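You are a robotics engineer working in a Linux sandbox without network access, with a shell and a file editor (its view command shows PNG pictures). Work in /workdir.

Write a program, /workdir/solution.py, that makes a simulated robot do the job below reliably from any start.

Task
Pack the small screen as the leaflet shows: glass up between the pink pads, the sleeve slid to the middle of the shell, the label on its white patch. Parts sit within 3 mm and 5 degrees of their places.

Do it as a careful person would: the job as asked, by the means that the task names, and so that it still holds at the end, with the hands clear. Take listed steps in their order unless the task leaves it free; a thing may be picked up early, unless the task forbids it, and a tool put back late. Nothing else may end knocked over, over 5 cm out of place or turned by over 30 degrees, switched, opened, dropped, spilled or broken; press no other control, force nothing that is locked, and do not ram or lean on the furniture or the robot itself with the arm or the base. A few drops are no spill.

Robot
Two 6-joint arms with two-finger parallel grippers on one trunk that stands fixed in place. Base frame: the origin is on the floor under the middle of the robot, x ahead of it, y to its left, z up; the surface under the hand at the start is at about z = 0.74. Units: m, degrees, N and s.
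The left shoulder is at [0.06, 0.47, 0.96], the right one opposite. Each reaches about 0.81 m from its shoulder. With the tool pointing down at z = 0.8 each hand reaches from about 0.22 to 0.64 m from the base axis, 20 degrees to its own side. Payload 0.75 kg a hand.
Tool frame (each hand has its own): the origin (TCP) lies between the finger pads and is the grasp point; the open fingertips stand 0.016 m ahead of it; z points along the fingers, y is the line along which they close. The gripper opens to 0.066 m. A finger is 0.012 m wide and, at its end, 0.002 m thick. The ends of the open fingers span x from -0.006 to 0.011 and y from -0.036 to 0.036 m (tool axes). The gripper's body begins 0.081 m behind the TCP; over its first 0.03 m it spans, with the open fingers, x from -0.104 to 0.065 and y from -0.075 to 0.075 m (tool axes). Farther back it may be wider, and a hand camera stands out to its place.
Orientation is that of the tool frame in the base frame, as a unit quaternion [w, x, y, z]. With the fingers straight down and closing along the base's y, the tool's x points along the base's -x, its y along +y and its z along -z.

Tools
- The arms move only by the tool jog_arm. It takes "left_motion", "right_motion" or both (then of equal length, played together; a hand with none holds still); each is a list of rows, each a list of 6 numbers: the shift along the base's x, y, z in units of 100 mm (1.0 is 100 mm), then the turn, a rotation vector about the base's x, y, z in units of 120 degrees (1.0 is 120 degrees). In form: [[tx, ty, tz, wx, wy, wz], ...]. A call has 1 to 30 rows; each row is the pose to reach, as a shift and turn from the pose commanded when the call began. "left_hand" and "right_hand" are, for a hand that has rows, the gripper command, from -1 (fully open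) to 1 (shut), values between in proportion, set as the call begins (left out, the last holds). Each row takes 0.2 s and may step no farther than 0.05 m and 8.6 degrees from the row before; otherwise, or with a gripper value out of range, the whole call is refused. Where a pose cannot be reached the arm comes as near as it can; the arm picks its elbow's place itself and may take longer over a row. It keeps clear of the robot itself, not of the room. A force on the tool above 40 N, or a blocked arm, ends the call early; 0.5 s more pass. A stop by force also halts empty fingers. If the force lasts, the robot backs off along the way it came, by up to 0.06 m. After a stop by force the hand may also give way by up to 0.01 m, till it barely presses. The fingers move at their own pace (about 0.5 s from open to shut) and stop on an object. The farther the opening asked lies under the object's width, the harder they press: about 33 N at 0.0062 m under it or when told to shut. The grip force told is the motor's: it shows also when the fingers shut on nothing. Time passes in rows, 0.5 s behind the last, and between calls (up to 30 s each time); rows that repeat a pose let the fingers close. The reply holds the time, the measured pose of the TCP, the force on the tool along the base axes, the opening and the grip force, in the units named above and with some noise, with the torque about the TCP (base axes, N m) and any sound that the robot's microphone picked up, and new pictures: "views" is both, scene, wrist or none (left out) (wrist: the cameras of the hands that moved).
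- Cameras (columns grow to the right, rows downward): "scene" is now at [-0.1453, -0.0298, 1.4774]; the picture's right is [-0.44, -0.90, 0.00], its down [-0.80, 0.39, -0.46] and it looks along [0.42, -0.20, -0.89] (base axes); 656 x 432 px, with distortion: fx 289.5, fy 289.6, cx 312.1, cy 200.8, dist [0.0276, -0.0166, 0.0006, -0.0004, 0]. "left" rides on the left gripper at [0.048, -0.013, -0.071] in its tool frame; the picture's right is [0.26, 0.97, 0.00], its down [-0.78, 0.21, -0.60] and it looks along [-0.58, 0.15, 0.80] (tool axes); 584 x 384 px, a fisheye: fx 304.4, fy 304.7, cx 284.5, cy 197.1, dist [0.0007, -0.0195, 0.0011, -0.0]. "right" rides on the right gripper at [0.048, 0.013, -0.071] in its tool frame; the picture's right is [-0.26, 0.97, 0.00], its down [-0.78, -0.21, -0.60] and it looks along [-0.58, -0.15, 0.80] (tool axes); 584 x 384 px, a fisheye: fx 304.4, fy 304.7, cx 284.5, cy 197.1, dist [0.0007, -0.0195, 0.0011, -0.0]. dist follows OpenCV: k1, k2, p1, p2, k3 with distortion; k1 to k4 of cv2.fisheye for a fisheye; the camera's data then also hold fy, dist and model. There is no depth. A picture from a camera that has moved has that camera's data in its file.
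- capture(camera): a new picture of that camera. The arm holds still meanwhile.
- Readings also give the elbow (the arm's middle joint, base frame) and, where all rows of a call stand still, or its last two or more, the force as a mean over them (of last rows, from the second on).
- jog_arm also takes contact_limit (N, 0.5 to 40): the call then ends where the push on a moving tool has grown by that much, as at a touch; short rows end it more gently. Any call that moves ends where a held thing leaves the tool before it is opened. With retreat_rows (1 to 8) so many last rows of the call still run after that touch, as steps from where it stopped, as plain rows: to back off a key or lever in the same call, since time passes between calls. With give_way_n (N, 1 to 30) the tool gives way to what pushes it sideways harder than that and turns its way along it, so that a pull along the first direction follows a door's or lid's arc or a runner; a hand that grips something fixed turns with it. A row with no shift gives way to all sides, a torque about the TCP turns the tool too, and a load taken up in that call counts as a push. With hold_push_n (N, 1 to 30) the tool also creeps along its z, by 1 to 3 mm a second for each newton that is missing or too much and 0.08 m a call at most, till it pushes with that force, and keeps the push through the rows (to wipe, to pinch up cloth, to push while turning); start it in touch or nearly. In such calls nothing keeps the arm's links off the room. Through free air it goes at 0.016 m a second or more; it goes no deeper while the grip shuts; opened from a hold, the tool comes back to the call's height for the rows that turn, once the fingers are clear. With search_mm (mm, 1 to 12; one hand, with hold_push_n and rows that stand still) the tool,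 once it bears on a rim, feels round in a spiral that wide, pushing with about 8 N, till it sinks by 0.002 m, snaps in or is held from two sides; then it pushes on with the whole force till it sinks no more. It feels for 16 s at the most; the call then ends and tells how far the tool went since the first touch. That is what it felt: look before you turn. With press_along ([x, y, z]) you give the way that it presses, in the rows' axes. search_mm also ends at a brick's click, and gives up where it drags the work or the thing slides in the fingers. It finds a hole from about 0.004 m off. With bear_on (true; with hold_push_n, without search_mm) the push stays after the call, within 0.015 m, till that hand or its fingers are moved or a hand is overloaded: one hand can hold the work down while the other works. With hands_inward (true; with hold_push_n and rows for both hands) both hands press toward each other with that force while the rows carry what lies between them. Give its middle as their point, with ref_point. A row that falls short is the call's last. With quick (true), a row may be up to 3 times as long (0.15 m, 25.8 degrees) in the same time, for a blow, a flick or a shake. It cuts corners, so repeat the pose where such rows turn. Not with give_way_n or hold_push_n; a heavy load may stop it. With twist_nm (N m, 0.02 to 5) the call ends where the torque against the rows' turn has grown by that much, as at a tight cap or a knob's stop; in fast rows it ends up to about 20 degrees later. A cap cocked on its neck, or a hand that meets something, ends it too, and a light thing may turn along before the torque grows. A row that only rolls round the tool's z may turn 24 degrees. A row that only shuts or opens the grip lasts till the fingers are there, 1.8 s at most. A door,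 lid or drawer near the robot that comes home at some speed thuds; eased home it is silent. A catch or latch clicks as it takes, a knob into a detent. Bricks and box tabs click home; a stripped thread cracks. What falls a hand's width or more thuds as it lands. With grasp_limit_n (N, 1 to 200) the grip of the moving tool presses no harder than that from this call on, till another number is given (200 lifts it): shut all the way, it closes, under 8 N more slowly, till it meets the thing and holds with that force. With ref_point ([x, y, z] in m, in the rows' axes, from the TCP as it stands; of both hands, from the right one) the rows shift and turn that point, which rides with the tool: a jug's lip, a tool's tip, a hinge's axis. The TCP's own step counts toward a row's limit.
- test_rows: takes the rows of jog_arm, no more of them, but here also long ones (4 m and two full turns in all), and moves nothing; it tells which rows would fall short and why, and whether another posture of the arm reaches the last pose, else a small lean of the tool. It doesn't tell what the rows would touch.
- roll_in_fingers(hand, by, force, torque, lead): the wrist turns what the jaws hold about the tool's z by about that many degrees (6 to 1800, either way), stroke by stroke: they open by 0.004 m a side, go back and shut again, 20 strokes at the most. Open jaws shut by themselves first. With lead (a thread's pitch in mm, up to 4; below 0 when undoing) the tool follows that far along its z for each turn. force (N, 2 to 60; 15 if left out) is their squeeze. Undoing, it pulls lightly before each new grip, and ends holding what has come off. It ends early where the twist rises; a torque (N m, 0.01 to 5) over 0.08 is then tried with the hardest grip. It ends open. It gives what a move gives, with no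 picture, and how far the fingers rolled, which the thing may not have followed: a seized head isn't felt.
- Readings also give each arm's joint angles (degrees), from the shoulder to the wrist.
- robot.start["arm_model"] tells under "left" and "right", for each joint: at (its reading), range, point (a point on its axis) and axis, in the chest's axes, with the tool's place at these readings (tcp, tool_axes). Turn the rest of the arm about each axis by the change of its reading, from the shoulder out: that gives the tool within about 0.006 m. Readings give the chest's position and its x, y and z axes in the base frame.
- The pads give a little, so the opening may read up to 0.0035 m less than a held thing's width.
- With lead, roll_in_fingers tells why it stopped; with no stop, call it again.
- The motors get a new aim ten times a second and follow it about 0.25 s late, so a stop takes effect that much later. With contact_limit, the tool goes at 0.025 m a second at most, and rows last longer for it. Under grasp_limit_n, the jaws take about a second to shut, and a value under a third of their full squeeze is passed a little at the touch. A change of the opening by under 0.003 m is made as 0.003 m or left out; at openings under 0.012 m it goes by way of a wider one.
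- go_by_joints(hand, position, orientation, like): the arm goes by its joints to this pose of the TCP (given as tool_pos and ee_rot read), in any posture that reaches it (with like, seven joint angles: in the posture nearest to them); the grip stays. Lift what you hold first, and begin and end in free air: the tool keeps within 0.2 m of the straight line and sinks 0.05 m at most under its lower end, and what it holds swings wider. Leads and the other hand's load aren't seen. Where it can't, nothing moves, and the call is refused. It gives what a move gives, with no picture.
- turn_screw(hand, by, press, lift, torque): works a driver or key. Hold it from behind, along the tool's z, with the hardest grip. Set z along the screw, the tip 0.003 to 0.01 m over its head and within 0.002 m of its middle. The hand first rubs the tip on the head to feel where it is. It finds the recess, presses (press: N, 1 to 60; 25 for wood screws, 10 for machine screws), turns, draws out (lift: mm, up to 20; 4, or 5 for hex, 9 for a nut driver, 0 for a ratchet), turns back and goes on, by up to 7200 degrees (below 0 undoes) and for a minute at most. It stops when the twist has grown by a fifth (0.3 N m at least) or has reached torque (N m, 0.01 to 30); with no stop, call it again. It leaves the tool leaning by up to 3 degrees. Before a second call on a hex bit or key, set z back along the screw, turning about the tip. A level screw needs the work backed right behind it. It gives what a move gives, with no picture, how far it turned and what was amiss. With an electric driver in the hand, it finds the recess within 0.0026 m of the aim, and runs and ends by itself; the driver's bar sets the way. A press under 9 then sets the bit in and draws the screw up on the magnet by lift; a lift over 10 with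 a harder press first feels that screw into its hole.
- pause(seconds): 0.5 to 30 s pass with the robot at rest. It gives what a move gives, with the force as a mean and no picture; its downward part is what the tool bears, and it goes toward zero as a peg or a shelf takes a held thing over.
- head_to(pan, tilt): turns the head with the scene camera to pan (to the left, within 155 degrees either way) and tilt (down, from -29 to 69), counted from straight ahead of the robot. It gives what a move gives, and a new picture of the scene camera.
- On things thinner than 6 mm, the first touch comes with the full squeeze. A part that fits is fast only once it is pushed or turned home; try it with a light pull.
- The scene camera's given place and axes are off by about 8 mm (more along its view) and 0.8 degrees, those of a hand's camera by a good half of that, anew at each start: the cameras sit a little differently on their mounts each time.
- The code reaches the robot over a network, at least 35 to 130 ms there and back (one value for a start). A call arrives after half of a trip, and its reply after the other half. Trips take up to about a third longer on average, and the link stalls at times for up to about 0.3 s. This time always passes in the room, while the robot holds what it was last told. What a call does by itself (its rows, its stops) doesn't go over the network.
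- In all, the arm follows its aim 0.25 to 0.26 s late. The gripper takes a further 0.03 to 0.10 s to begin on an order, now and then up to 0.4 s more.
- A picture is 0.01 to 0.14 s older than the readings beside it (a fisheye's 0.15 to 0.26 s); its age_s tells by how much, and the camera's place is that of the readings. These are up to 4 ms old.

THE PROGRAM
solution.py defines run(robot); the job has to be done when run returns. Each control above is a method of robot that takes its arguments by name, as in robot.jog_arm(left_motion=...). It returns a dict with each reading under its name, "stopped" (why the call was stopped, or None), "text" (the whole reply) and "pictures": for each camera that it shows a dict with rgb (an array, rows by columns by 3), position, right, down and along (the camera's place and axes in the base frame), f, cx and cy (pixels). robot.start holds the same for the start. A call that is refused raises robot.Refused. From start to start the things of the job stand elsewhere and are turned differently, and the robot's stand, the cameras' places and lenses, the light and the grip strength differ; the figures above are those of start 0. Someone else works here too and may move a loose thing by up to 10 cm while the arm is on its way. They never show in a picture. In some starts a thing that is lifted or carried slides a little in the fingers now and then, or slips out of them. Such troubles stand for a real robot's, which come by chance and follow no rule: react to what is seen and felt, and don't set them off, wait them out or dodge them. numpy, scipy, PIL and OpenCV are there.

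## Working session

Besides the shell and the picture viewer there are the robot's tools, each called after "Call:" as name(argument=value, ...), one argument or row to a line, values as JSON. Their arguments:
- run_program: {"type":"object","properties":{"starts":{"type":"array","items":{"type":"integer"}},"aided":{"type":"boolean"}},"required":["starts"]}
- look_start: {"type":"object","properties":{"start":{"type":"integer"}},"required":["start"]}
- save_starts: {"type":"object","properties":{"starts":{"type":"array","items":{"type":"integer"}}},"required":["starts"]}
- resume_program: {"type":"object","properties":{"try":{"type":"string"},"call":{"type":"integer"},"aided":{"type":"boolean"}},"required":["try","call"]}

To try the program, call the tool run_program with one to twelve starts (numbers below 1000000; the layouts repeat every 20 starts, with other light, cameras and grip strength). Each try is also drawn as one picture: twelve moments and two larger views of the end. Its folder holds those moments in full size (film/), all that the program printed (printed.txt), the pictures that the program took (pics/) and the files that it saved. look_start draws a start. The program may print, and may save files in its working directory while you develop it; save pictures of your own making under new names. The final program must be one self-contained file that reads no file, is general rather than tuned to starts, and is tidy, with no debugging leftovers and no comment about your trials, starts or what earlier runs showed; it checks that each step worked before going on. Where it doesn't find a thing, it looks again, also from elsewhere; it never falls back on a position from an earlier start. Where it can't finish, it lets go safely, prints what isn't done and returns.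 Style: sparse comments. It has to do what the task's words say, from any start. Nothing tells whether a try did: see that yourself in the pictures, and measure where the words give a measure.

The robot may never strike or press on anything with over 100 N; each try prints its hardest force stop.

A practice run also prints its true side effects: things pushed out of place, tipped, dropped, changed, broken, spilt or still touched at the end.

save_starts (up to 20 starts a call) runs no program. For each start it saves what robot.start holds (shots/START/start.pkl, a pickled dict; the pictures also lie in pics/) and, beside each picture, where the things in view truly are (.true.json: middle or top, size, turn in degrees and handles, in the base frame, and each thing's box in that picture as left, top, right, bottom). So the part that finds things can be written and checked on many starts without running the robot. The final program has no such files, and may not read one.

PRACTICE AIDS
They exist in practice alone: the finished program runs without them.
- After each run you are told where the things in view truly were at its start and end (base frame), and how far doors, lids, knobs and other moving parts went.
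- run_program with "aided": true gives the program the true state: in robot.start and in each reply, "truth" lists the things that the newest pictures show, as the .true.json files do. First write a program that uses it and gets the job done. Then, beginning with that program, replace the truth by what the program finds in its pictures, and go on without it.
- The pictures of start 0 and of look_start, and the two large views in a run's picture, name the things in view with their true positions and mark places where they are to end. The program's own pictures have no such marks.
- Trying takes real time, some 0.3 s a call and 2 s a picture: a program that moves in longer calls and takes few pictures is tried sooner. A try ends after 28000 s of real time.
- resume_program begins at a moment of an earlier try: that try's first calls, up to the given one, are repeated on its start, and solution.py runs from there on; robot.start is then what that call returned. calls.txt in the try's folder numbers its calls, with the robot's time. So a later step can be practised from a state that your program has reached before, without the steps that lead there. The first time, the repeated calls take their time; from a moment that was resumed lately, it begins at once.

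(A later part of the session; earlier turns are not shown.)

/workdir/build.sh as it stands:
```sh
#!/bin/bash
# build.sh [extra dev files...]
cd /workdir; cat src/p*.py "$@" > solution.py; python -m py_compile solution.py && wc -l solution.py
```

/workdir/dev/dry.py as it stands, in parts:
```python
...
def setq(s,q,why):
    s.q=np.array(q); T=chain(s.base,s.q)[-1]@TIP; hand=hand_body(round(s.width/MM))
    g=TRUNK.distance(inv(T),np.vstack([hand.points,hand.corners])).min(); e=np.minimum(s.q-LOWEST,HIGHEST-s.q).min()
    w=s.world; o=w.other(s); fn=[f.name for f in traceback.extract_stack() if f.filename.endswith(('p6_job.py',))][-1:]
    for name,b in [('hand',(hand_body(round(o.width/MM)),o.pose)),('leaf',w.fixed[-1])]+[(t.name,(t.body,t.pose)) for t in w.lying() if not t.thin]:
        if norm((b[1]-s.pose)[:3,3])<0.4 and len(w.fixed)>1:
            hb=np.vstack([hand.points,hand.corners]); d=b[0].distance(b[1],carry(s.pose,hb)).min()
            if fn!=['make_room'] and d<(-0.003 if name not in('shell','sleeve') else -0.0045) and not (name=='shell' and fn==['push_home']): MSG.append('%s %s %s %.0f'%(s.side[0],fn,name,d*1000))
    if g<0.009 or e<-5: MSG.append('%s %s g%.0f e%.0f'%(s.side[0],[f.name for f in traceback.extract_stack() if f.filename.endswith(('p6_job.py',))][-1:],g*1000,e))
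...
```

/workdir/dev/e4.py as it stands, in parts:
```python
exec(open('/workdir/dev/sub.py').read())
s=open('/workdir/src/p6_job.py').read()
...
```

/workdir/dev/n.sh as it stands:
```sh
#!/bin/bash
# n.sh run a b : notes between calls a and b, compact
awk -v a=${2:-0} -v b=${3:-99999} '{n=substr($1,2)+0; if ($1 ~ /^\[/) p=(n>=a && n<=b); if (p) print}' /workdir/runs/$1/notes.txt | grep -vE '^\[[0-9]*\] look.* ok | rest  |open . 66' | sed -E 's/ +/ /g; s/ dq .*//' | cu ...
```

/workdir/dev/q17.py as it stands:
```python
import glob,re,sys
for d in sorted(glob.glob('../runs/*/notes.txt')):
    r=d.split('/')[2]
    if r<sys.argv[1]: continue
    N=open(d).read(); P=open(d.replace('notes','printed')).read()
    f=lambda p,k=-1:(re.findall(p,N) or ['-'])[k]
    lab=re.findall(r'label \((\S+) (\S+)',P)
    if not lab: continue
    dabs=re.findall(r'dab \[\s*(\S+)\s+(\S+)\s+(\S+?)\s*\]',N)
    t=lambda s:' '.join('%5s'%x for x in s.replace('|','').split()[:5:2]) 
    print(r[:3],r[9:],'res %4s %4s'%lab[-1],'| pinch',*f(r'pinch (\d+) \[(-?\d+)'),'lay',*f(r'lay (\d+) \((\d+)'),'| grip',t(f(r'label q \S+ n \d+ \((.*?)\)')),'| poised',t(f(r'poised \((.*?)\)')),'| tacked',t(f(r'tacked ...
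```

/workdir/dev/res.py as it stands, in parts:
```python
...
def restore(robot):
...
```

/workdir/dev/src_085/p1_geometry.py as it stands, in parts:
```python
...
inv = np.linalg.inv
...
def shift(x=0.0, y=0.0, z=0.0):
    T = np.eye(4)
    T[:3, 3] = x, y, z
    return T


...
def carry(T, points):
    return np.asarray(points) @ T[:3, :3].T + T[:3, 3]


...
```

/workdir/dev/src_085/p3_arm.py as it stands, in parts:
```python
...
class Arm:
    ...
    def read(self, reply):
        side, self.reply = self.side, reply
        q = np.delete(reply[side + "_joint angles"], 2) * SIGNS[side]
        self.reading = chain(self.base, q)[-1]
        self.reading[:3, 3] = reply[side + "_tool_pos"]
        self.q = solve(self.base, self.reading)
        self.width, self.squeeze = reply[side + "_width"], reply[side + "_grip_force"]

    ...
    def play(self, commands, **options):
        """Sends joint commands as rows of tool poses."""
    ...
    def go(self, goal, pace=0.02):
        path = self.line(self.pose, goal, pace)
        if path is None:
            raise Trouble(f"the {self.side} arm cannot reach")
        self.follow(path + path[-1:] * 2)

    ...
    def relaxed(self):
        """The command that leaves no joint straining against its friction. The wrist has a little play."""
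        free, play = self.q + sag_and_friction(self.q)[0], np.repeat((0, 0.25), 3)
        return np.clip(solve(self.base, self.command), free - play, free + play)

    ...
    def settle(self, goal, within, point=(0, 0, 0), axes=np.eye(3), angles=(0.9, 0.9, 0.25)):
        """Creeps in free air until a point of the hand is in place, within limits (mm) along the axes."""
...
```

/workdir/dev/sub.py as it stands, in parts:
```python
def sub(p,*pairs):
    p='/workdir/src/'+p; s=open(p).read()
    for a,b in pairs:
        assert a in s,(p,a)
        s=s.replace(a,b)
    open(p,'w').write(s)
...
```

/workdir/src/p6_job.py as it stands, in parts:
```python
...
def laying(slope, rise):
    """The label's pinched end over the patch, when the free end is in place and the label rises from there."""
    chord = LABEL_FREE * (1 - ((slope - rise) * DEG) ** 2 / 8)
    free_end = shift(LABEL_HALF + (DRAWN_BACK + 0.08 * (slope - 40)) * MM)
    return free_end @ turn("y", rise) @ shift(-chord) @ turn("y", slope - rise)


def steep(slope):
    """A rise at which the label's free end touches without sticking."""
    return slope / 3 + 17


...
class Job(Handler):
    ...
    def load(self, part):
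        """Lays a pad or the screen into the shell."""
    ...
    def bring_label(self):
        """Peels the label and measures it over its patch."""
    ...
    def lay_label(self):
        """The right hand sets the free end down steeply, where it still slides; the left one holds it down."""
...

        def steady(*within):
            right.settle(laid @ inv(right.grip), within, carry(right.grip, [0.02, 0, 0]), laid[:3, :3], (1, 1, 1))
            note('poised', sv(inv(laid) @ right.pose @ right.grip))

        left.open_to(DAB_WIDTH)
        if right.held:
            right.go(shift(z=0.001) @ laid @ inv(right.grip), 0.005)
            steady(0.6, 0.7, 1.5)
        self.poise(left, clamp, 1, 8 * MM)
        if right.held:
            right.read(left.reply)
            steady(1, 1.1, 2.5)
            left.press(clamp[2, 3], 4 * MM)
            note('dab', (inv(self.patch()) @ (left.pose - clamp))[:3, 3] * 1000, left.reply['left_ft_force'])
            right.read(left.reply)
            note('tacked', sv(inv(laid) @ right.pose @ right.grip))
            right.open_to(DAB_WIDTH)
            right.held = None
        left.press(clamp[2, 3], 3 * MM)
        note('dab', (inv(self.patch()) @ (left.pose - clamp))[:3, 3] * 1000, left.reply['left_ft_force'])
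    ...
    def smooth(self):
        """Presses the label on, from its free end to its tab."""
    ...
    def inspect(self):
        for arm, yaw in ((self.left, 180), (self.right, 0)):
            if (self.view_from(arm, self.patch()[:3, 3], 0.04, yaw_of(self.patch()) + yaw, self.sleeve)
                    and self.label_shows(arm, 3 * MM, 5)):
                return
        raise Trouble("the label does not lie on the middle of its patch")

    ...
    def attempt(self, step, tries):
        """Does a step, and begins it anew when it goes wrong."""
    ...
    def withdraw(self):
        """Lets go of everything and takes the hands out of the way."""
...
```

```bash
cd /workdir/dev; cat > q20.py <<'E'
import pickle,sys,numpy as np
np.set_printoptions(precision=1,suppress=True,linewidth=200)
L=pickle.load(open('../runs/%s/log.pkl'%sys.argv[1],'rb'))
n=0;p0=None
for name,k,o in L:
    if name in('start','fit','dev'): continue
    n+=1
    if int(sys.argv[2])<=n<=int(sys.argv[3]) and 't' in o:
        p=np.r_[o['right_tool_pos'],o['left_tool_pos']]*1000
        if p0 is None: p0=p
        print(n,'%.1f'%o['t'],name[:5],'R%d L%d'%(len(k.get('right_motion',[])),len(k.get('left_motion',[]))),k.get('left_hand',''),k.get('right_hand',''),(p-p0),o['right_ft_force'],o['left_ft_force'],np.delete(o['right_joint angles'],2))
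E
python q20.py 085_start100 470 481; python q20.py 086_start120 414 426;  python q20.py 086_start126 705 723
```

```text
471 739.6 jog_a R0 L3 0.6060606060606061  [0. 0. 0. 0. 0. 0.] [-3.0, -2.8, 2.6] [0.7, -1.8, -0.6] [ 32.1  60.7  59.2  45.9  99.1 -18.9]
472 741.6 jog_a R7 L0   [  3.6  -0.9 -11.6   0.    0.    0.2] [0.8, 0.8, 0.6] [0.4, -1.7, -1.2] [ 31.8  62.1  58.3  45.4  98.1 -19.8]
473 742.6 jog_a R2 L0   [  1.8  -1.8 -14.5   0.1   0.    0.2] [0.4, 0.3, 0.9] [-0.2, -0.7, -0.3] [ 31.8  62.5  58.5  45.4  98.2 -20. ]
474 746.1 jog_a R0 L14   [  1.5  -2.4 -15.2  12.5 -24.4 -36.8] [1.2, -0.5, 1.5] [-2.5, 3.9, 1.2] [ 31.8  62.5  58.6  45.4  98.2 -20. ]
475 747.1 jog_a R0 L2   [  1.5  -2.5 -15.3  12.2 -24.9 -37.2] [-0.4, 0.8, 1.0] [0.9, -2.1, 2.0] [ 31.8  62.5  58.6  45.4  98.2 -20. ]
476 748.2 jog_a R0 L2   [  1.1  -3.5 -16.2  11.5 -23.8 -38.9] [-3.6, -2.1, 1.7] [0.3, -0.7, 1.3] [ 31.7  62.6  58.6  45.3  98.4 -20. ]
477 749.6 jog_a R0 L4   [  1.1  -3.7 -16.5  11.  -21.8 -44. ] [-3.8, -1.9, 1.4] [-1.4, 3.4, 1.7] [ 31.7  62.7  58.6  45.2  98.4 -20. ]
478 751.5 jog_a R0 L6   [  1.   -3.9 -16.9  11.2 -22.6 -46.2] [-2.3, -1.3, 0.9] [-1.8, 3.2, 4.6] [ 31.7  62.7  58.6  45.2  98.4 -20. ]
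479 752.7 jog_a R3 L0  0.6060606060606061 [  1.4  -4.4 -17.   11.2 -22.6 -46.2] [-1.7, -1.1, -0.5] [-1.9, 3.4, 4.3] [ 31.7  62.7  58.6  45.2  98.4 -20. ]
480 754.1 jog_a R0 L4   [  1.5  -4.4 -17.1  11.5 -23.1 -46.3] [-2.4, -0.2, -0.1] [-3.5, 5.1, 7.5] [ 31.7  62.7  58.5  45.1  98.4 -20. ]
481 758.8 jog_a R20 L0   [ 14.7 -36.5 -11.4  11.7 -23.4 -46.2] [4.8, 3.5, -2.9] [-2.6, 3.4, 5.4] [ 28.1  61.4  60.3  42.8 100.6 -22.2]
415 608.8 jog_a R0 L3 0.6060606060606061  [0. 0. 0. 0. 0. 0.] [-3.5, -2.3, 1.4] [-0.2, -1.1, -0.6] [ 33.3  62.1  56.   47.   99.1 -16.6]
416 610.7 jog_a R7 L0   [  1.   -2.  -13.9   0.   -0.1   0.3] [0.0, 1.3, 0.8] [0.4, -0.7, -1.0] [ 33.   62.7  57.3  46.8  96.7 -17.9]
417 611.7 jog_a R2 L0   [  1.   -2.1 -14.5   0.   -0.1   0.4] [-4.6, -2.6, 1.6] [-0.1, -1.3, -0.2] [ 33.   62.8  57.2  46.8  96.7 -18. ]
418 612.7 jog_a R2 L0   [  2.1  -1.6 -15.2   0.   -0.1   0.5] [-6.1, -2.3, 1.4] [0.0, -1.5, -0.5] [ 33.   63.2  56.6  46.7  97.  -18. ]
419 616.0 jog_a R0 L14   [  2.6  -1.7 -15.3  13.4 -23.9 -35.1] [-4.2, -2.8, 1.8] [-2.9, 4.9, 1.3] [ 33.   63.3  56.5  46.7  97.  -18. ]
420 617.0 jog_a R0 L2   [  2.6  -1.7 -15.3  12.4 -24.4 -37.5] [-4.6, -3.3, 1.0] [-2.6, 4.0, 1.3] [ 33.   63.3  56.4  46.7  97.  -18. ]
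421 618.3 jog_a R0 L4   [  3.   -1.7 -15.5  11.8 -24.1 -39.5] [-3.4, -1.7, 1.0] [0.4, -0.3, 0.9] [ 33.   63.3  56.4  46.7  97.  -18. ]
422 619.5 jog_a R0 L3   [  3.3  -2.3 -16.4  11.3 -23.6 -42.6] [1.4, 0.7, -0.7] [-0.6, 2.2, 2.0] [ 32.9  63.3  56.5  46.6  96.8 -18. ]
423 621.3 jog_a R0 L6   [  3.9  -2.7 -17.7  11.7 -23.4 -44.8] [2.5, 0.7, -1.4] [-3.0, 5.5, 6.9] [ 32.8  63.3  56.6  46.6  96.5 -18. ]
424 622.5 jog_a R3 L0  0.6060606060606061 [  3.8  -2.6 -17.7  11.9 -23.6 -44.9] [3.8, 2.1, -1.0] [-2.1, 4.9, 6.6] [ 32.8  63.3  56.7  46.6  96.5 -18.1]
425 623.8 jog_a R0 L4   [  3.8  -2.6 -17.6  12.8 -25.2 -44.9] [3.1, 1.6, 0.0] [-1.1, 3.2, 6.5] [ 32.8  63.3  56.7  46.7  96.5 -18.1]
426 628.4 jog_a R20 L0   [ 16.8 -35.3 -12.7  12.9 -25.3 -45. ] [4.7, 2.9, -2.5] [-2.2, 3.0, 7.6] [ 29.3  61.8  59.   44.3  98.5 -20.5]
706 1055.8 jog_a R0 L3 0.6060606060606061  [0. 0. 0. 0. 0. 0.] [1.6, 1.1, -1.6] [-0.8, -0.7, -0.1] [ 44.3  32.  123.1 118.   41.1 -86. ]
707 1057.7 jog_a R7 L0   [  3.2  -3.9 -13.6   0.2  -0.2   0.4] [-1.4, 0.0, 2.4] [0.9, -0.1, 0.0] [ 43.6  34.4 122.9 119.7  42.4 -88.9]
708 1058.7 jog_a R2 L0   [  4.4  -3.  -13.7   0.6  -0.6   0.7] [-2.1, -1.7, 2.4] [0.4, 0.2, -1.1] [ 43.5  34.5 122.6 119.6  42.4 -88.9]
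709 1062.1 jog_a R0 L14   [  5.6  -3.2 -13.6  16.5 -26.1 -34.5] [-1.3, -2.6, 1.9] [-3.3, 4.9, 2.0] [ 43.4  34.5 122.5 119.6  42.4 -88.9]
710 1063.1 jog_a R0 L2   [  6.1  -3.5 -13.7  17.2 -26.3 -34.6] [-0.5, -1.4, 1.8] [-1.0, 2.0, 1.1] [ 43.3  34.6 122.5 119.6  42.4 -88.9]
711 1064.1 jog_a R0 L2   [  6.4  -3.1 -13.8  16.4 -25.  -36.2] [-1.7, -0.4, 1.1] [0.3, -2.0, 0.9] [ 43.3  34.6 122.5 119.6  42.4 -88.9]
712 1065.1 jog_a R0 L2   [  6.5  -3.1 -13.8  15.9 -23.7 -37.2] [-1.9, -1.0, 0.8] [-1.7, -0.6, 0.5] [ 43.3  34.6 122.4 119.6  42.4 -88.9]
713 1066.0 jog_a R0 L2   [  6.6  -3.  -13.8  16.  -24.1 -37.1] [-0.9, -1.0, 1.2] [-0.3, -0.7, 1.8] [ 43.3  34.6 122.4 119.6  42.4 -88.9]
714 1067.0 jog_a R0 L2   [  6.8  -3.1 -13.8  16.9 -23.5 -37.4] [-2.2, -1.3, 1.8] [-0.1, 0.4, 0.9] [ 43.3  34.6 122.4 119.5  42.4 -88.9]
715 1068.0 jog_a R2 L0   [  6.8  -3.1 -13.8  16.7 -23.4 -37.7] [0.7, -0.8, 1.1] [-1.4, 0.4, 0.3] [ 43.3  34.7 122.4 119.6  42.4 -89.1]
716 1069.0 jog_a R2 L0   [  5.4  -3.7 -14.4  16.7 -23.3 -37.8] [-0.6, 0.1, 0.5] [-0.2, 0.2, 0.4] [ 43.3  34.7 122.4 119.2  42.4 -88.6]
717 1070.4 jog_a R0 L4   [  5.   -3.8 -14.6  17.1 -23.9 -37.5] [0.1, -0.3, 0.4] [-1.1, 2.0, 1.3] [ 43.3  34.7 122.5 119.1  42.4 -88.6]
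718 1071.8 jog_a R0 L4   [  5.   -4.  -14.9  17.  -22.3 -40.3] [0.8, -0.3, 0.1] [-2.2, 3.6, 2.9] [ 43.3  34.7 122.5 119.   42.3 -88.6]
719 1073.0 jog_a R0 L3   [  5.2  -4.2 -15.2  17.2 -22.1 -40.9] [1.3, -0.6, 0.1] [-1.2, 2.5, 3.9] [ 43.3  34.7 122.5 119.   42.3 -88.6]
720 1073.9 jog_a R0 L2   [  5.3  -4.5 -15.5  17.2 -22.5 -41.5] [1.3, -1.3, -1.2] [-1.1, 2.9, 4.5] [ 43.3  34.7 122.5 119.   42.2 -88.6]
721 1075.9 jog_a R0 L7   [  5.3  -4.8 -16.1  17.3 -21.6 -45. ] [1.8, -1.0, 0.8] [-3.4, 7.2, 10.3] [ 43.2  34.7 122.5 119.   42.2 -88.6]
722 1077.1 jog_a R3 L0  0.6060606060606061 [  5.3  -4.5 -15.5  17.4 -21.9 -45. ] [0.6, -0.1, 0.1] [-3.4, 6.0, 9.4] [ 43.3  34.7 122.6 119.3  42.3 -88.6]
723 1078.5 jog_a R0 L4   [  5.4  -4.5 -15.4  18.4 -23.3 -45.3] [-1.3, -0.3, 0.0] [-2.4, 6.9, 11.6] [ 43.2  34.7 122.6 119.3  42.3 -88.6]
```

```bash
cd /workdir/dev; cat > y20.py <<'E'
def run(robot):
    job=restore(robot); job.bring_label(); right,left=job.right,job.left
    laid=job.bed @ laying(job.slope, steep(job.slope))
    off=lambda: (inv(laid) @ right.pose @ right.grip)[:3,3]*1000
    for i in range(16):
        relax,tight=i%2,(i//2)%2
        right.go(shift(z=0.012) @ laid @ inv(right.grip), 0.005)
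        right.go(shift(z=0.001) @ laid @ inv(right.grip), 0.005)
        n=REC.n
        right.settle(laid @ inv(right.grip), (0.5,0.6,0.7) if tight else (0.6,0.7,1.5), carry(right.grip, [0.02, 0, 0]), laid[:3, :3], (1, 1, 1))
        a=off(); n=REC.n-n
        if relax: right.play([right.relaxed()]*2)
        b=off()
        right.read(robot.pause(seconds=5)); c=off()
        print('relax',relax,'tight',tight,'n',n,a,b-a,c-a,c)
    job.lay_label(); job.smooth(); job.inspect()
E
python res.py 086_start120 404 y20.py
```

```text
2118 solution.py
```

Call:
resume_program(
  try="086_start120",
  call=404,
)

```text
start 120: the program ran to its end; ended at 938 s after 202 calls; force stops 0; side effects: none; picture: runs/087_start120/film.png
truly, at the start (base frame, m): moulded screen shell middle [0.388, -0.142, 0.747], turned -178.0 degrees; foam pad middle [0.439, 0.03, 0.756], turned 17.0 degrees; small phone screen middle [0.41, 0.121, 0.756], turned 17.0 degrees; foam pad middle [0.382, 0.212, 0.756], turned 17.0 degrees; card sleeve middle [0.432, -0.275, 0.749], turned -21.0 degrees; sleeve label middle [0.295, -0.397, 0.785], turned 20.0 degrees; label block middle [0.32, -0.388, 0.762], turned -70.0 degrees; ribbed pad rest middle [0.41, 0.121, 0.747], turned -73.0 degrees; sleeve leaflet middle [0.68, -0.004, 0.873], turned -80.0 degrees
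truly, at the end (base frame, m): moulded screen shell middle [0.356, -0.087, 0.748], turned 115.0 degrees; foam pad middle [0.356, -0.086, 0.752], turned -65.0 degrees; card sleeve middle [0.355, -0.086, 0.749], turned 116.0 degrees; sleeve label middle [0.354, -0.086, 0.757], turned 115.0 degrees; ribbed pad rest middle [0.41, 0.121, 0.747], turned -73.0 degrees; label block middle [0.36, -0.373, 0.762], turned -70.0 degrees; sleeve leaflet middle [0.68, -0.004, 0.873], turned -80.0 degrees
relax 0 tight 0 n 2 [-0.46 -0.06 -0.86] [0. 0. 0.] [ 0.56  0.41 -0.18] [ 0.09  0.35 -1.03]
relax 1 tight 0 n 3 [ 0.45 -0.37  0.34] [0.04 0.45 0.03] [-0.16 -0.14  0.39] [ 0.28 -0.51  0.73]
relax 0 tight 1 n 2 [-0.29 -0.45  0.01] [0. 0. 0.] [ 0.29 -0.59  0.14] [ 0.   -1.04  0.15]
relax 1 tight 1 n 5 [-0.17  0.52  0.35] [-0.06 -0.04  0.21] [-0.31 -0.24  0.41] [-0.48  0.28  0.76]
relax 0 tight 0 n 7 [-0.13  0.31 -0.4 ] [0. 0. 0.] [-0.38  0.15  0.74] [-0.51  0.46  0.34]
relax 1 tight 0 n 3 [-0.41  0.46 -0.17] [-0.02 -0.15  0.14] [-0.08 -0.09 -0.04] [-0.49  0.37 -0.21]
relax 0 tight 1 n 11 [-0.19 -0.28  0.35] [0. 0. 0.] [ 0.28 -0.37  0.08] [ 0.09 -0.64  0.43]
relax 1 tight 1 n 0 [-0.42 -0.49  0.46] [ 0.07 -0.27  0.06] [-0.23 -0.92  0.31] [-0.65 -1.41  0.77]
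relax 0 tight 0 n 3 [-0.   -0.35 -0.09] [0. 0. 0.] [ 0.41  1.22 -1.16] [ 0.41  0.87 -1.25]
relax 1 tight 0 n 1 [ 0.54 -0.71  0.99] [-0.06 -0.4  -0.2 ] [-0.11 -0.39 -0.28] [ 0.43 -1.1   0.72]
relax 0 tight 1 n 1 [-0.13  0.04 -0.1 ] [0. 0. 0.] [ 0.19 -0.51  0.29] [ 0.07 -0.47  0.19]
relax 1 tight 1 n 2 [ 0.18 -0.2   0.18] [-0.12  0.38  0.21] [-0.28  0.06  0.3 ] [-0.1  -0.14  0.47]
relax 0 tight 0 n 1 [ 0.34 -0.29 -0.08] [0. 0. 0.] [ 0.07 -0.39 -0.17] [ 0.41 -0.68 -0.25]
relax 1 tight 0 n 1 [ 0.17  0.53 -0.19] [-0.07  0.19  0.23] [-0.29 -0.12  0.43] [-0.12  0.4   0.24]
relax 0 tight 1 n 4 [-0.24 -0.59 -0.02] [0. 0. 0.] [0.03 0.48 0.29] [-0.22 -0.11  0.27]
relax 1 tight 1 n 1 [-0.22  0.34  0.06] [-0.07  0.37  0.36] [-0.28 -0.17  0.56] [-0.51  0.18  0.62]
label (0.5 1.0 0.0 | -0.0 0.0 -0.0)
label (0.5 1.1 -0.0 | 0.0 0.0 -1.0)
```

```bash
cd /workdir; python - <<'E'
exec(open('/workdir/dev/sub.py').read())
sub('p6_job.py',("""laid[:3, :3], (1, 1, 1))
""","""laid[:3, :3], (1, 1, 1))
            right.play([right.relaxed()] * 2)
"""),("steady(0.6, 0.7, 1.5)","steady(0.5, 0.6, 0.7)"),("steady(1, 1.1, 2.5)","steady(0.7, 0.9, 1)"),
("0.08 * (slope - 40)","0.17 * (slope - 40)"))
E
cd dev; cat > y21.py <<'E'
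def run(robot):
    job=restore(robot); job.block.home=job.block.pose
    job.attempt(job.make_room,2)
    job.withdraw()
E
python res.py 086_start126 52 y21.py
```

```text
2107 solution.py
```

Call:
resume_program(
  try="086_start126",
  call=52,
)

```text
start 126: the program ran to its end; ended at 120 s after 23 calls; force stops 0; side effects: none; picture: runs/088_start126/film.png
truly, at the start (base frame, m): moulded screen shell middle [0.348, -0.098, 0.747], turned 144.0 degrees; foam pad middle [0.326, 0.077, 0.756], turned -14.0 degrees; small phone screen middle [0.349, 0.17, 0.756], turned -14.0 degrees; foam pad middle [0.372, 0.262, 0.756], turned -14.0 degrees; card sleeve middle [0.454, -0.276, 0.749], turned -82.0 degrees; sleeve label middle [0.307, -0.394, 0.785], turned 1.0 degrees; ribbed pad rest middle [0.349, 0.17, 0.747], turned -104.0 degrees; label block middle [0.334, -0.393, 0.762], turned -89.0 degrees; sleeve leaflet middle [0.614, -0.058, 0.873], turned -92.0 degrees
truly, at the end (base frame, m): moulded screen shell middle [0.348, -0.098, 0.747], turned 144.0 degrees; foam pad middle [0.326, 0.077, 0.756], turned -14.0 degrees; small phone screen middle [0.349, 0.17, 0.756], turned -14.0 degrees; foam pad middle [0.372, 0.262, 0.756], turned -14.0 degrees; card sleeve middle [0.454, -0.276, 0.749], turned -82.0 degrees; sleeve label middle [0.343, -0.394, 0.785], turned 1.0 degrees; label block middle [0.37, -0.394, 0.762], turned -89.0 degrees; ribbed pad rest middle [0.349, 0.17, 0.747], turned -104.0 degrees
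```

```bash
cd /workdir/dev; grep -E "room|pushed|TROUBLE" ../runs/088*/notes.txt | cut -c1-200
```

```text
[56] room 99 42.0 40.71275637503658 (-48.0 0.0 20.7 | 180.0 10.0 180.0)
[62] pushed (-28.1 -2.4 1.2 | 0.7 2.1 -0.5) [-10.6, -1.2, 4.9]
[63] pushed (-37.9 -1.6 -3.4 | 0.5 1.2 -0.2) [-6.9, -0.3, 0.0]
[64] pushed (-45.4 -1.3 -8.4 | 0.3 1.4 -0.1) [-4.9, 1.6, -2.0]
[71] room 42.0 42.0 3.953964252661313 (-48.0 0.0 20.7 | 180.0 10.0 180.0)
```

```bash
cd /workdir; rm -rf dev/src_089; cp -r src dev/src_089; ./build.sh dev/hook.py
```

```text
2089 solution.py
```

Call:
run_program(
  starts=[102,103,105,107,109,110,112,113,116,117],
)

```text
start 102: the program ran to its end; ended at 809 s after 521 calls; force stops 0; side effects: none; picture: runs/089_start102/film.png
truly, at the start (base frame, m): moulded screen shell middle [0.364, -0.063, 0.747], turned -175.0 degrees; foam pad middle [0.392, 0.128, 0.756], turned -21.0 degrees; small phone screen middle [0.427, 0.216, 0.756], turned -21.0 degrees; foam pad middle [0.462, 0.305, 0.756], turned -21.0 degrees; card sleeve middle [0.43, -0.239, 0.749], turned -26.0 degrees; sleeve label middle [0.416, -0.428, 0.785], turned 11.0 degrees; ribbed pad rest middle [0.427, 0.216, 0.747], turned -111.0 degrees; label block middle [0.443, -0.423, 0.762], turned -79.0 degrees; sleeve leaflet middle [0.689, -0.027, 0.873], turned -86.0 degrees
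truly, at the end (base frame, m): moulded screen shell middle [0.349, -0.087, 0.748], turned 116.0 degrees; foam pad middle [0.349, -0.087, 0.752], turned -64.0 degrees; card sleeve middle [0.349, -0.088, 0.749], turned 116.0 degrees; sleeve label middle [0.351, -0.088, 0.757], turned 116.0 degrees; label block middle [0.442, -0.423, 0.762], turned -79.0 degrees; ribbed pad rest middle [0.427, 0.216, 0.747], turned -111.0 degrees
Trying again, since the sleeve is not where it was.
label (-1.5 -2.0 0.0 | 0.0 0.0 0.0)
label (-1.0 -2.0 -0.0 | -0.0 0.0 0.0)

start 103: the program ran to its end; ended at 859 s after 565 calls; force stops 0; side effects: none; picture: runs/089_start103/film.png
truly, at the start (base frame, m): moulded screen shell middle [0.489, 0.019, 0.747], turned -139.0 degrees; foam pad middle [0.376, 0.192, 0.756], turned -3.0 degrees; small phone screen middle [0.38, 0.287, 0.756], turned -3.0 degrees; foam pad middle [0.385, 0.382, 0.756], turned -3.0 degrees; card sleeve middle [0.377, -0.137, 0.749], turned 142.0 degrees; sleeve label middle [0.567, -0.329, 0.785], turned 8.0 degrees; ribbed pad rest middle [0.38, 0.287, 0.747], turned -93.0 degrees; sleeve leaflet middle [0.742, 0.087, 0.873], turned -70.0 degrees; label block middle [0.594, -0.326, 0.762], turned -82.0 degrees
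truly, at the end (base frame, m): moulded screen shell middle [0.38, -0.098, 0.748], turned -60.0 degrees; foam pad middle [0.379, -0.098, 0.752], turned -60.0 degrees; card sleeve middle [0.38, -0.097, 0.749], turned -60.0 degrees; sleeve label middle [0.38, -0.097, 0.757], turned 119.0 degrees; ribbed pad rest middle [0.38, 0.287, 0.747], turned -93.0 degrees; label block middle [0.593, -0.326, 0.762], turned -82.0 degrees
Trying again, since the right arm was stopped: stopped in row 10 (right hand): the held thing left the tool; the commanded pose is now the measured one.
label (-0.0 -0.5 0.0 | -0.0 0.0 -0.0)
label (0.5 -0.5 -0.0 | -0.0 0.0 -0.0)

start 105: the program ran to its end; ended at 816 s after 514 calls; force stops 0; side effects: none; picture: runs/089_start105/film.png
truly, at the start (base frame, m): moulded screen shell middle [0.44, -0.029, 0.747], turned 22.0 degrees; foam pad middle [0.417, 0.123, 0.756], turned -1.0 degrees; small phone screen middle [0.419, 0.218, 0.756], turned -1.0 degrees; foam pad middle [0.421, 0.313, 0.756], turned -1.0 degrees; card sleeve middle [0.353, -0.157, 0.749], turned -28.0 degrees; sleeve label middle [0.396, -0.412, 0.785], turned 7.0 degrees; ribbed pad rest middle [0.419, 0.218, 0.747], turned -91.0 degrees; sleeve leaflet middle [0.666, 0.079, 0.873], turned -81.0 degrees
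truly, at the end (base frame, m): moulded screen shell middle [0.372, -0.09, 0.748], turned -62.0 degrees; foam pad middle [0.372, -0.089, 0.752], turned -62.0 degrees; card sleeve middle [0.371, -0.091, 0.749], turned 118.0 degrees; sleeve label middle [0.372, -0.09, 0.757], turned 118.0 degrees; label block middle [0.423, -0.408, 0.762], turned -83.0 degrees; ribbed pad rest middle [0.419, 0.218, 0.747], turned -91.0 degrees
Trying again, since the screen is not where it was.
Trying again, since the screen is not where it was.
label (0.0 -1.2 -0.0 | 0.0 0.0 1.0)
label (0.0 -1.2 0.0 | 0.0 0.0 1.0)

start 107: the program ran to its end; ended at 1076 s after 640 calls; force stops 0; side effects: none; picture: runs/089_start107/film.png
truly, at the start (base frame, m): moulded screen shell middle [0.358, 0.054, 0.747], turned 158.0 degrees; foam pad middle [0.374, 0.223, 0.756], turned -4.0 degrees; small phone screen middle [0.381, 0.318, 0.756], turned -4.0 degrees; foam pad middle [0.388, 0.413, 0.756], turned -4.0 degrees; card sleeve middle [0.335, -0.091, 0.749], turned 146.0 degrees; sleeve label middle [0.463, -0.233, 0.785], turned 38.0 degrees; ribbed pad rest middle [0.381, 0.318, 0.747], turned -94.0 degrees; sleeve leaflet middle [0.593, 0.111, 0.873], turned -95.0 degrees; label block middle [0.484, -0.216, 0.762], turned -52.0 degrees
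truly, at the end (base frame, m): moulded screen shell middle [0.333, -0.068, 0.748], turned -71.0 degrees; small phone screen middle [0.333, -0.068, 0.749], turned 109.0 degrees; foam pad middle [0.334, -0.069, 0.752], turned 108.0 degrees; card sleeve middle [0.333, -0.069, 0.749], turned -71.0 degrees; sleeve label middle [0.334, -0.065, 0.757], turned 109.0 degrees; ribbed pad rest middle [0.381, 0.318, 0.747], turned -94.0 degrees; label block middle [0.484, -0.216, 0.762], turned -52.0 degrees
label (3.5 -2.1 0.0 | -0.0 -0.0 1.0)
label (3.5 -2.1 0.0 | 0.0 0.0 1.0)
label (3.5 -2.1 -0.0 | 0.0 0.0 1.0)
Trying again, since the label does not lie on the middle of its patch.
label (3.5 -2.1 -0.0 | 0.0 0.0 1.0)
label (3.5 -2.1 0.0 | 0.0 0.0 1.0)
Trying again, since the label does not lie on the middle of its patch.
label (3.5 -2.1 -0.0 | 0.0 0.0 1.0)
label (3.5 -2.1 0.0 | 0.0 0.0 1.0)
Stopped: the label does not lie on the middle of its patch. Not done: checking the label.

start 109: the program ran to its end; ended at 1888 s after 1116 calls; force stops 0; side effects: none; picture: runs/089_start109/film.png
truly, at the start (base frame, m): moulded screen shell middle [0.453, -0.025, 0.747], turned -167.0 degrees; foam pad middle [0.508, 0.13, 0.756], turned -50.0 degrees; small phone screen middle [0.581, 0.192, 0.756], turned -50.0 degrees; foam pad middle [0.653, 0.253, 0.756], turned -50.0 degrees; card sleeve middle [0.325, -0.16, 0.749], turned -142.0 degrees; sleeve label middle [0.339, -0.321, 0.785], turned -11.0 degrees; label block middle [0.365, -0.327, 0.762], turned -101.0 degrees; sleeve leaflet middle [0.64, -0.161, 0.873], turned -140.0 degrees; ribbed pad rest middle [0.581, 0.192, 0.747], turned -140.0 degrees
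truly, at the end (base frame, m): moulded screen shell middle [0.307, 0.107, 0.747], turned 124.0 degrees; foam pad middle [0.307, 0.108, 0.744], turned 124.0 degrees; small phone screen middle [0.307, 0.108, 0.748], turned 124.0 degrees; foam pad middle [0.307, 0.107, 0.751], turned -56.0 degrees; card sleeve middle [0.325, -0.16, 0.749], turned -142.0 degrees; sleeve label middle [0.339, -0.321, 0.785], turned -11.0 degrees; label block middle [0.365, -0.327, 0.762], turned -101.0 degrees; ribbed pad rest middle [0.581, 0.192, 0.747], turned -140.0 degrees
Trying again, since the shell is not where it was.
Trying again, since the shell is nowhere to be seen.
Trying again, since the shell is nowhere to be seen.
Trying again, since the shell is nowhere to be seen.
Trying again, since the shell is nowhere to be seen.
Trying again, since the shell is nowhere to be seen.
Trying again, since the shell is nowhere to be seen.
Trying again, since the shell is nowhere to be seen.
Trying again, since the shell is nowhere to be seen.
Trying again, since the shell is nowhere to be seen.
Trying again, since the shell is nowhere to be seen.
Trying again, since the shell is nowhere to be seen.
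Trying again, since the shell is nowhere to be seen.
Trying again, since the shell is nowhere to be seen.
Stopped: the shell is nowhere to be seen. Not done: sliding the sleeve on, bringing the label to its patch, laying the label down, pressing the label on, checking the sleeve, checking the label.

start 110: the program ran to its end; ended at 717 s after 469 calls; force stops 0; side effects: none; picture: runs/089_start110/film.png
truly, at the start (base frame, m): moulded screen shell middle [0.477, -0.067, 0.747], turned -166.0 degrees; foam pad middle [0.339, 0.114, 0.756], turned 3.0 degrees; small phone screen middle [0.334, 0.209, 0.756], turned 3.0 degrees; foam pad middle [0.329, 0.304, 0.756], turned 3.0 degrees; card sleeve middle [0.346, -0.222, 0.749], turned 70.0 degrees; sleeve label middle [0.412, -0.363, 0.785], turned -25.0 degrees; ribbed pad rest middle [0.334, 0.209, 0.747], turned -87.0 degrees; label block middle [0.436, -0.375, 0.762], turned -115.0 degrees; sleeve leaflet middle [0.715, 0.007, 0.873], turned -77.0 degrees
truly, at the end (base frame, m): moulded screen shell middle [0.37, -0.134, 0.748], turned 117.0 degrees; foam pad middle [0.37, -0.133, 0.752], turned -63.0 degrees; card sleeve middle [0.369, -0.133, 0.749], turned -62.0 degrees; sleeve label middle [0.368, -0.134, 0.757], turned 117.0 degrees; label block middle [0.435, -0.374, 0.762], turned -115.0 degrees; ribbed pad rest middle [0.334, 0.209, 0.747], turned -87.0 degrees
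label (0.0 1.0 -0.0 | 0.0 0.0 -0.0)
label (-0.0 1.0 -0.0 | -0.0 0.0 0.0)

start 112: the program ran to its end; ended at 764 s after 496 calls; force stops 0; side effects: none; picture: runs/089_start112/film.png
truly, at the start (base frame, m): moulded screen shell middle [0.382, -0.034, 0.747], turned 167.0 degrees; foam pad middle [0.336, 0.126, 0.756], turned 3.0 degrees; small phone screen middle [0.33, 0.221, 0.756], turned 3.0 degrees; foam pad middle [0.325, 0.316, 0.756], turned 3.0 degrees; card sleeve middle [0.43, -0.217, 0.749], turned -169.0 degrees; sleeve label middle [0.53, -0.309, 0.785], turned -34.0 degrees; ribbed pad rest middle [0.33, 0.221, 0.747], turned -87.0 degrees; label block middle [0.552, -0.324, 0.762], turned -124.0 degrees; sleeve leaflet middle [0.631, 0.078, 0.873], turned -70.0 degrees
truly, at the end (base frame, m): moulded screen shell middle [0.347, -0.133, 0.748], turned -65.0 degrees; foam pad middle [0.347, -0.132, 0.752], turned -65.0 degrees; card sleeve middle [0.348, -0.133, 0.749], turned 115.0 degrees; sleeve label middle [0.346, -0.132, 0.757], turned 115.0 degrees; ribbed pad rest middle [0.33, 0.221, 0.747], turned -87.0 degrees; label block middle [0.552, -0.324, 0.762], turned -124.0 degrees
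label (1.5 1.0 -0.0 | -0.0 0.0 -0.0)
label (1.5 1.0 -0.0 | 0.0 0.0 0.0)

start 113: the program ran to its end; ended at 710 s after 468 calls; force stops 0; side effects: none; picture: runs/089_start113/film.png
truly, at the start (base frame, m): moulded screen shell middle [0.377, -0.078, 0.747], turned 12.0 degrees; foam pad middle [0.314, 0.119, 0.756], turned 14.0 degrees; small phone screen middle [0.291, 0.212, 0.756], turned 14.0 degrees; foam pad middle [0.268, 0.304, 0.756], turned 14.0 degrees; card sleeve middle [0.341, -0.24, 0.749], turned -62.0 degrees; sleeve label middle [0.347, -0.413, 0.785], turned -18.0 degrees; ribbed pad rest middle [0.291, 0.212, 0.747], turned -76.0 degrees; sleeve leaflet middle [0.63, -0.057, 0.873], turned -105.0 degrees; label block middle [0.373, -0.421, 0.762], turned -108.0 degrees
truly, at the end (base frame, m): moulded screen shell middle [0.363, -0.136, 0.748], turned -63.0 degrees; foam pad middle [0.363, -0.136, 0.752], turned -63.0 degrees; card sleeve middle [0.362, -0.136, 0.749], turned 117.0 degrees; sleeve label middle [0.364, -0.135, 0.757], turned 117.0 degrees; label block middle [0.373, -0.421, 0.762], turned -108.0 degrees; ribbed pad rest middle [0.291, 0.212, 0.747], turned -76.0 degrees; sealed ampelvo carton middle [0.717, 0.435, 0.791], turned -92.0 degrees; sealed ampelvo carton middle [0.723, 0.57, 0.791], turned -88.0 degrees
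label (-0.5 -1.5 -0.0 | -0.0 0.0 0.0)
label (-0.0 -1.3 -0.0 | 0.0 0.0 -1.0)

start 116: the program ran to its end; ended at 1007 s after 645 calls; force stops 0; side effects: none; picture: runs/089_start116/film.png
truly, at the start (base frame, m): moulded screen shell middle [0.486, -0.048, 0.747], turned 8.0 degrees; foam pad middle [0.382, 0.127, 0.756], turned -5.0 degrees; small phone screen middle [0.39, 0.221, 0.756], turned -5.0 degrees; foam pad middle [0.399, 0.316, 0.756], turned -5.0 degrees; card sleeve middle [0.358, -0.089, 0.749], turned 97.0 degrees; sleeve label middle [0.349, -0.391, 0.785], turned -21.0 degrees; label block middle [0.374, -0.4, 0.762], turned -111.0 degrees; ribbed pad rest middle [0.39, 0.221, 0.747], turned -95.0 degrees; sleeve leaflet middle [0.688, -0.028, 0.873], turned -82.0 degrees
truly, at the end (base frame, m): moulded screen shell middle [0.263, -0.154, 0.748], turned -89.0 degrees; foam pad middle [0.263, -0.153, 0.752], turned 91.0 degrees; card sleeve middle [0.263, -0.155, 0.749], turned -89.0 degrees; sleeve label middle [0.262, -0.154, 0.757], turned 90.0 degrees; label block middle [0.374, -0.4, 0.762], turned -111.0 degrees; ribbed pad rest middle [0.39, 0.221, 0.747], turned -95.0 degrees
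Trying again, since the left arm was stopped: stopped in row 20 (left hand): the held thing left the tool; the commanded pose is now the measured one.
label (0.5 1.0 -0.0 | -0.0 0.0 -0.0)
label (0.5 1.0 -0.0 | -0.0 0.0 0.0)

start 117: the program ran to its end; ended at 814 s after 503 calls; force stops 0; side effects: none; picture: runs/089_start117/film.png
truly, at the start (base frame, m): moulded screen shell middle [0.413, -0.087, 0.747], turned 123.0 degrees; foam pad middle [0.44, 0.131, 0.756], turned 10.0 degrees; small phone screen middle [0.424, 0.225, 0.756], turned 10.0 degrees; foam pad middle [0.408, 0.318, 0.756], turned 10.0 degrees; card sleeve middle [0.448, -0.25, 0.749], turned -35.0 degrees; sleeve label middle [0.341, -0.405, 0.785], turned -5.0 degrees; ribbed pad rest middle [0.424, 0.225, 0.747], turned -80.0 degrees; label block middle [0.368, -0.407, 0.762], turned -95.0 degrees; sleeve leaflet middle [0.701, -0.045, 0.873], turned -83.0 degrees
truly, at the end (base frame, m): moulded screen shell middle [0.372, -0.085, 0.748], turned -61.0 degrees; foam pad middle [0.371, -0.085, 0.752], turned -60.0 degrees; card sleeve middle [0.372, -0.085, 0.749], turned 120.0 degrees; sleeve label middle [0.372, -0.085, 0.757], turned 119.0 degrees; label block middle [0.367, -0.407, 0.762], turned -95.0 degrees; ribbed pad rest middle [0.424, 0.225, 0.747], turned -80.0 degrees
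label (-0.0 -0.3 0.0 | 0.0 0.0 -1.0)
label (-0.0 -0.3 -0.0 | 0.0 0.0 -1.0)
```

```bash
cd /workdir/dev; python q17.py 089; n=$(grep -m1 TROUBLE ../runs/089_start109/notes.txt | sed -E 's/^\[([0-9]+)\].*/\1/'); echo $n; ./n.sh 089_start109 $((n-25)) $((n+60))
```

```text
089 102 res -1.0 -2.0 | pinch 35 -20 lay 40 35 | grip  -0.5   0.0  -0.2 | poised  -0.6   0.5   0.1 | tacked  -0.6   0.2   0.2 | dab -1.6,1.7 -2.1,1.3
089 103 res  0.5 -0.5 | pinch 35 20 lay 40 35 | grip   1.6  -0.0   0.1 | poised   0.2  -0.2  -0.1 | tacked  -2.6  -4.2   0.2 | dab -5.1,0.9 -6.4,0.9
089 105 res  0.0 -1.2 | pinch 35 20 lay 40 35 | grip   1.8   0.0  -0.2 | poised  -0.4  -0.6   0.2 | tacked  -0.6  -0.6   0.3 | dab -0.6,1.6 -1.7,0.8
089 107 res  3.5 -2.1 | pinch 35 -20 lay 45 35 | grip   2.0   0.0  -0.4 | poised   0.2  -0.9   0.2 | tacked  -0.8  -4.1   0.6 | dab -1.4,1.2 -1.9,0.9
089 110 res -0.0  1.0 | pinch 35 0 lay 40 35 | grip   0.9  -0.0   0.1 | poised  -0.2   0.0   0.2 | tacked  -1.7  -2.3   0.4 | dab -3.7,1.7 -4.6,1.0
089 112 res  1.5  1.0 | pinch 35 0 lay 40 35 | grip   2.3   0.0  -0.1 | poised   0.6  -0.3   0.1 | tacked   0.6  -0.4   0.1 | dab -0.1,1.3 -0.2,1.1
089 113 res -0.0 -1.3 | pinch 35 0 lay 40 35 | grip   0.8  -0.0   0.0 | poised  -0.4   0.3   0.1 | tacked  -1.2  -0.5   0.1 | dab -2.6,1.3 -2.7,0.9
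089 116 res  0.5  1.0 | pinch 35 0 lay 40 35 | grip   0.3   0.0   0.1 | poised   0.2  -0.3   0.2 | tacked   0.6  -1.3   0.4 | dab -0.7,0.9 -1.6,0.8
089 117 res -0.0 -0.3 | pinch 35 20 lay 40 35 | grip   1.2   0.0  -0.3 | poised  -0.5   0.3  -0.0 | tacked  -0.7  -0.0   0.0 | dab -0.9,1.9 -1.4,1.2
284
[263] l sleeve q 1.00 n 146 d 286 chi 0.9 inn (-0.2 -0.1 0.3 | -0.1 0.0 0.2) (318.1 -159.9 740.0 | -0.0 0.0 37.9)
[263] l shell q 0.93 n 105 d 147 chi 3.4 inn (-0.6 -0.1 0.2 | -0.0 -0.3 -0.1) (271.0 16.3 740.0 | 0.0 0.0 -64.2)
[264] settle l 0 off (-0.5 -0.1 -0.8 | -0.1 0.2 -0.2)
[266] sink l 2 off 0.2 moved (2.9 -0.3 3.6 | 0.1 0.6 -0.1)
[268] open l 0.0 -> 56.0 f 9.0 moved [0.31 0. 0.2 ]
[271] load shell q 0.98 n 91 inn (-0.3 -0.1 0.1 | -0.2 -0.6 -0.1) grip (-26.7 0.0 4.6 | 179.9 -1.4 -179.9)
[274] load shell q 0.60 n 91 inn (0.0 0.0 0.0 | 0.0 0.0 0.0) grip FAILED
[274] look left ['shell'] MISSING q 0.60 n 91 (284.6 132.5 755.8 | 179.6 -1.6 123.3)
[276] settle l 1 off (-0.3 0.2 0.1 | -0.1 0.1 0.2)
[280] sink l 4 off 0.3 moved (0.6 -1.0 4.7 | 0.2 0.2 -0.1)
[284] hyp (302.9 106.7 740.0 | 0.0 0.0 -54.0) q 0.62 n 105 (300.5 107.8 739.9 | 0.1 0.4 -56.3)
[284] look left ['shell'] MISSING q 0.62 n 105 (284.3 132.9 774.3 | 179.9 -2.7 123.6)
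[284] TROUBLE the shell is not where it was
[288] r sleeve q 1.00 n 182 d 214 chi 1.4 inn (0.1 -0.1 0.3 | -0.1 -0.0 0.0) (318.1 -159.8 740.0 | -0.0 0.0 37.9)
[292] hyp (301.9 106.6 740.0 | 0.0 0.0 -54.0) q 0.52 n 87 (300.2 108.0 740.1 | 0.3 -0.3 -56.5)
[292] look left ['shell'] MISSING q 0.53 n 87 (260.4 107.8 851.9 | 179.9 -0.1 179.8)
[295] hyp (302.2 107.0 740.0 | 0.0 0.0 -54.0) q 0.51 n 101 (300.5 107.7 740.8 | 0.1 0.1 -56.2)
[295] look left ['shell'] MISSING q 0.51 n 101 (260.2 59.3 921.7 | -179.9 -0.2 -130.0)
[299] hyp (300.8 108.3 740.0 | 0.0 0.0 -54.0) q 0.60 n 105 (299.7 109.0 742.2 | 0.7 1.3 -56.2)
[299] look left ['shell'] MISSING q 0.59 n 157 (261.2 155.2 921.6 | 179.9 0.3 130.3)
[306] hyp (198.1 -736.7 740.0 | 0.0 0.0 132.0) q 0.29 n 90 (196.3 -731.1 753.8 | 0.9 8.4 138.0)
[306] hyp (133.1 -721.7 740.0 | 0.0 0.0 6.0) q 0.06 n 90 (139.8 -724.5 741.7 | 0.6 -0.7 10.0)
[306] look right ['shell'] MISSING q 0.06 n 90 (189.7 -501.2 940.2 | 179.9 -0.1 -180.0)
[309] look right ['shell'] MISSING q 0.06 n 90 (190.3 -300.6 941.2 | -179.9 0.1 -179.9)
[312] look right ['shell'] MISSING q 0.06 n 90 (190.2 -101.3 942.3 | -179.9 0.0 -180.0)
[316] hyp (301.3 108.3 740.0 | 0.0 0.0 126.0) q 0.56 n 104 (299.7 108.0 741.5 | -0.1 -0.0 123.8)
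[316] look left ['shell'] MISSING q 0.56 n 104 (189.7 99.4 941.3 | -180.0 0.0 -179.9)
[319] look left ['shell'] MISSING q 0.56 n 104 (191.1 300.4 941.6 | -179.7 0.0 -179.9)
[322] look left ['shell'] MISSING q 0.56 n 104 (189.3 500.4 939.9 | 180.0 -0.2 179.9)
[326] hyp (600.6 -608.6 740.0 | 0.0 0.0 48.0) q 0.56 n 77 (597.2 -611.2 745.6 | 0.3 -5.6 49.2)
[326] hyp (638.1 -568.6 740.0 | 0.0 0.0 42.0) q 0.47 n 99 (638.4 -568.5 747.6 | -0.6 -2.3 47.0)
[326] look right ['shell'] MISSING q 0.47 n 99 (379.6 -500.5 940.6 | -179.9 0.1 -179.9)
[329] r block q 0.88 n 186 d 289 chi 3.1 inn (-0.5 0.1 1.8 | -0.1 1.4 -0.1) (357.3 -326.2 740.0 | 0.0 0.0 -11.4)
[329] look right ['shell'] MISSING q 0.88 n 186 (378.1 -300.1 940.0 | 180.0 0.3 -179.9)
[332] r sleeve q 0.97 n 99 d 298 chi 1.9 inn (0.1 0.6 1.1 | 1.3 -0.9 0.3) (318.1 -160.0 740.0 | -0.0 -0.0 37.9)
[332] look right ['shell'] MISSING q 0.97 n 99 (378.9 -100.6 942.4 | -179.8 0.0 -180.0)
[338] look left ['shell'] MISSING q 0.97 n 99 (379.7 98.6 940.7 | -180.0 0.1 -180.0)
[341] look left ['shell'] MISSING q 0.97 n 99 (379.8 298.6 941.3 | -179.9 -0.0 -179.8)
[344] look left ['shell'] MISSING q 0.97 n 99 (380.0 500.6 942.5 | -180.0 0.3 179.8)
[344] TROUBLE the shell is nowhere to be seen
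```

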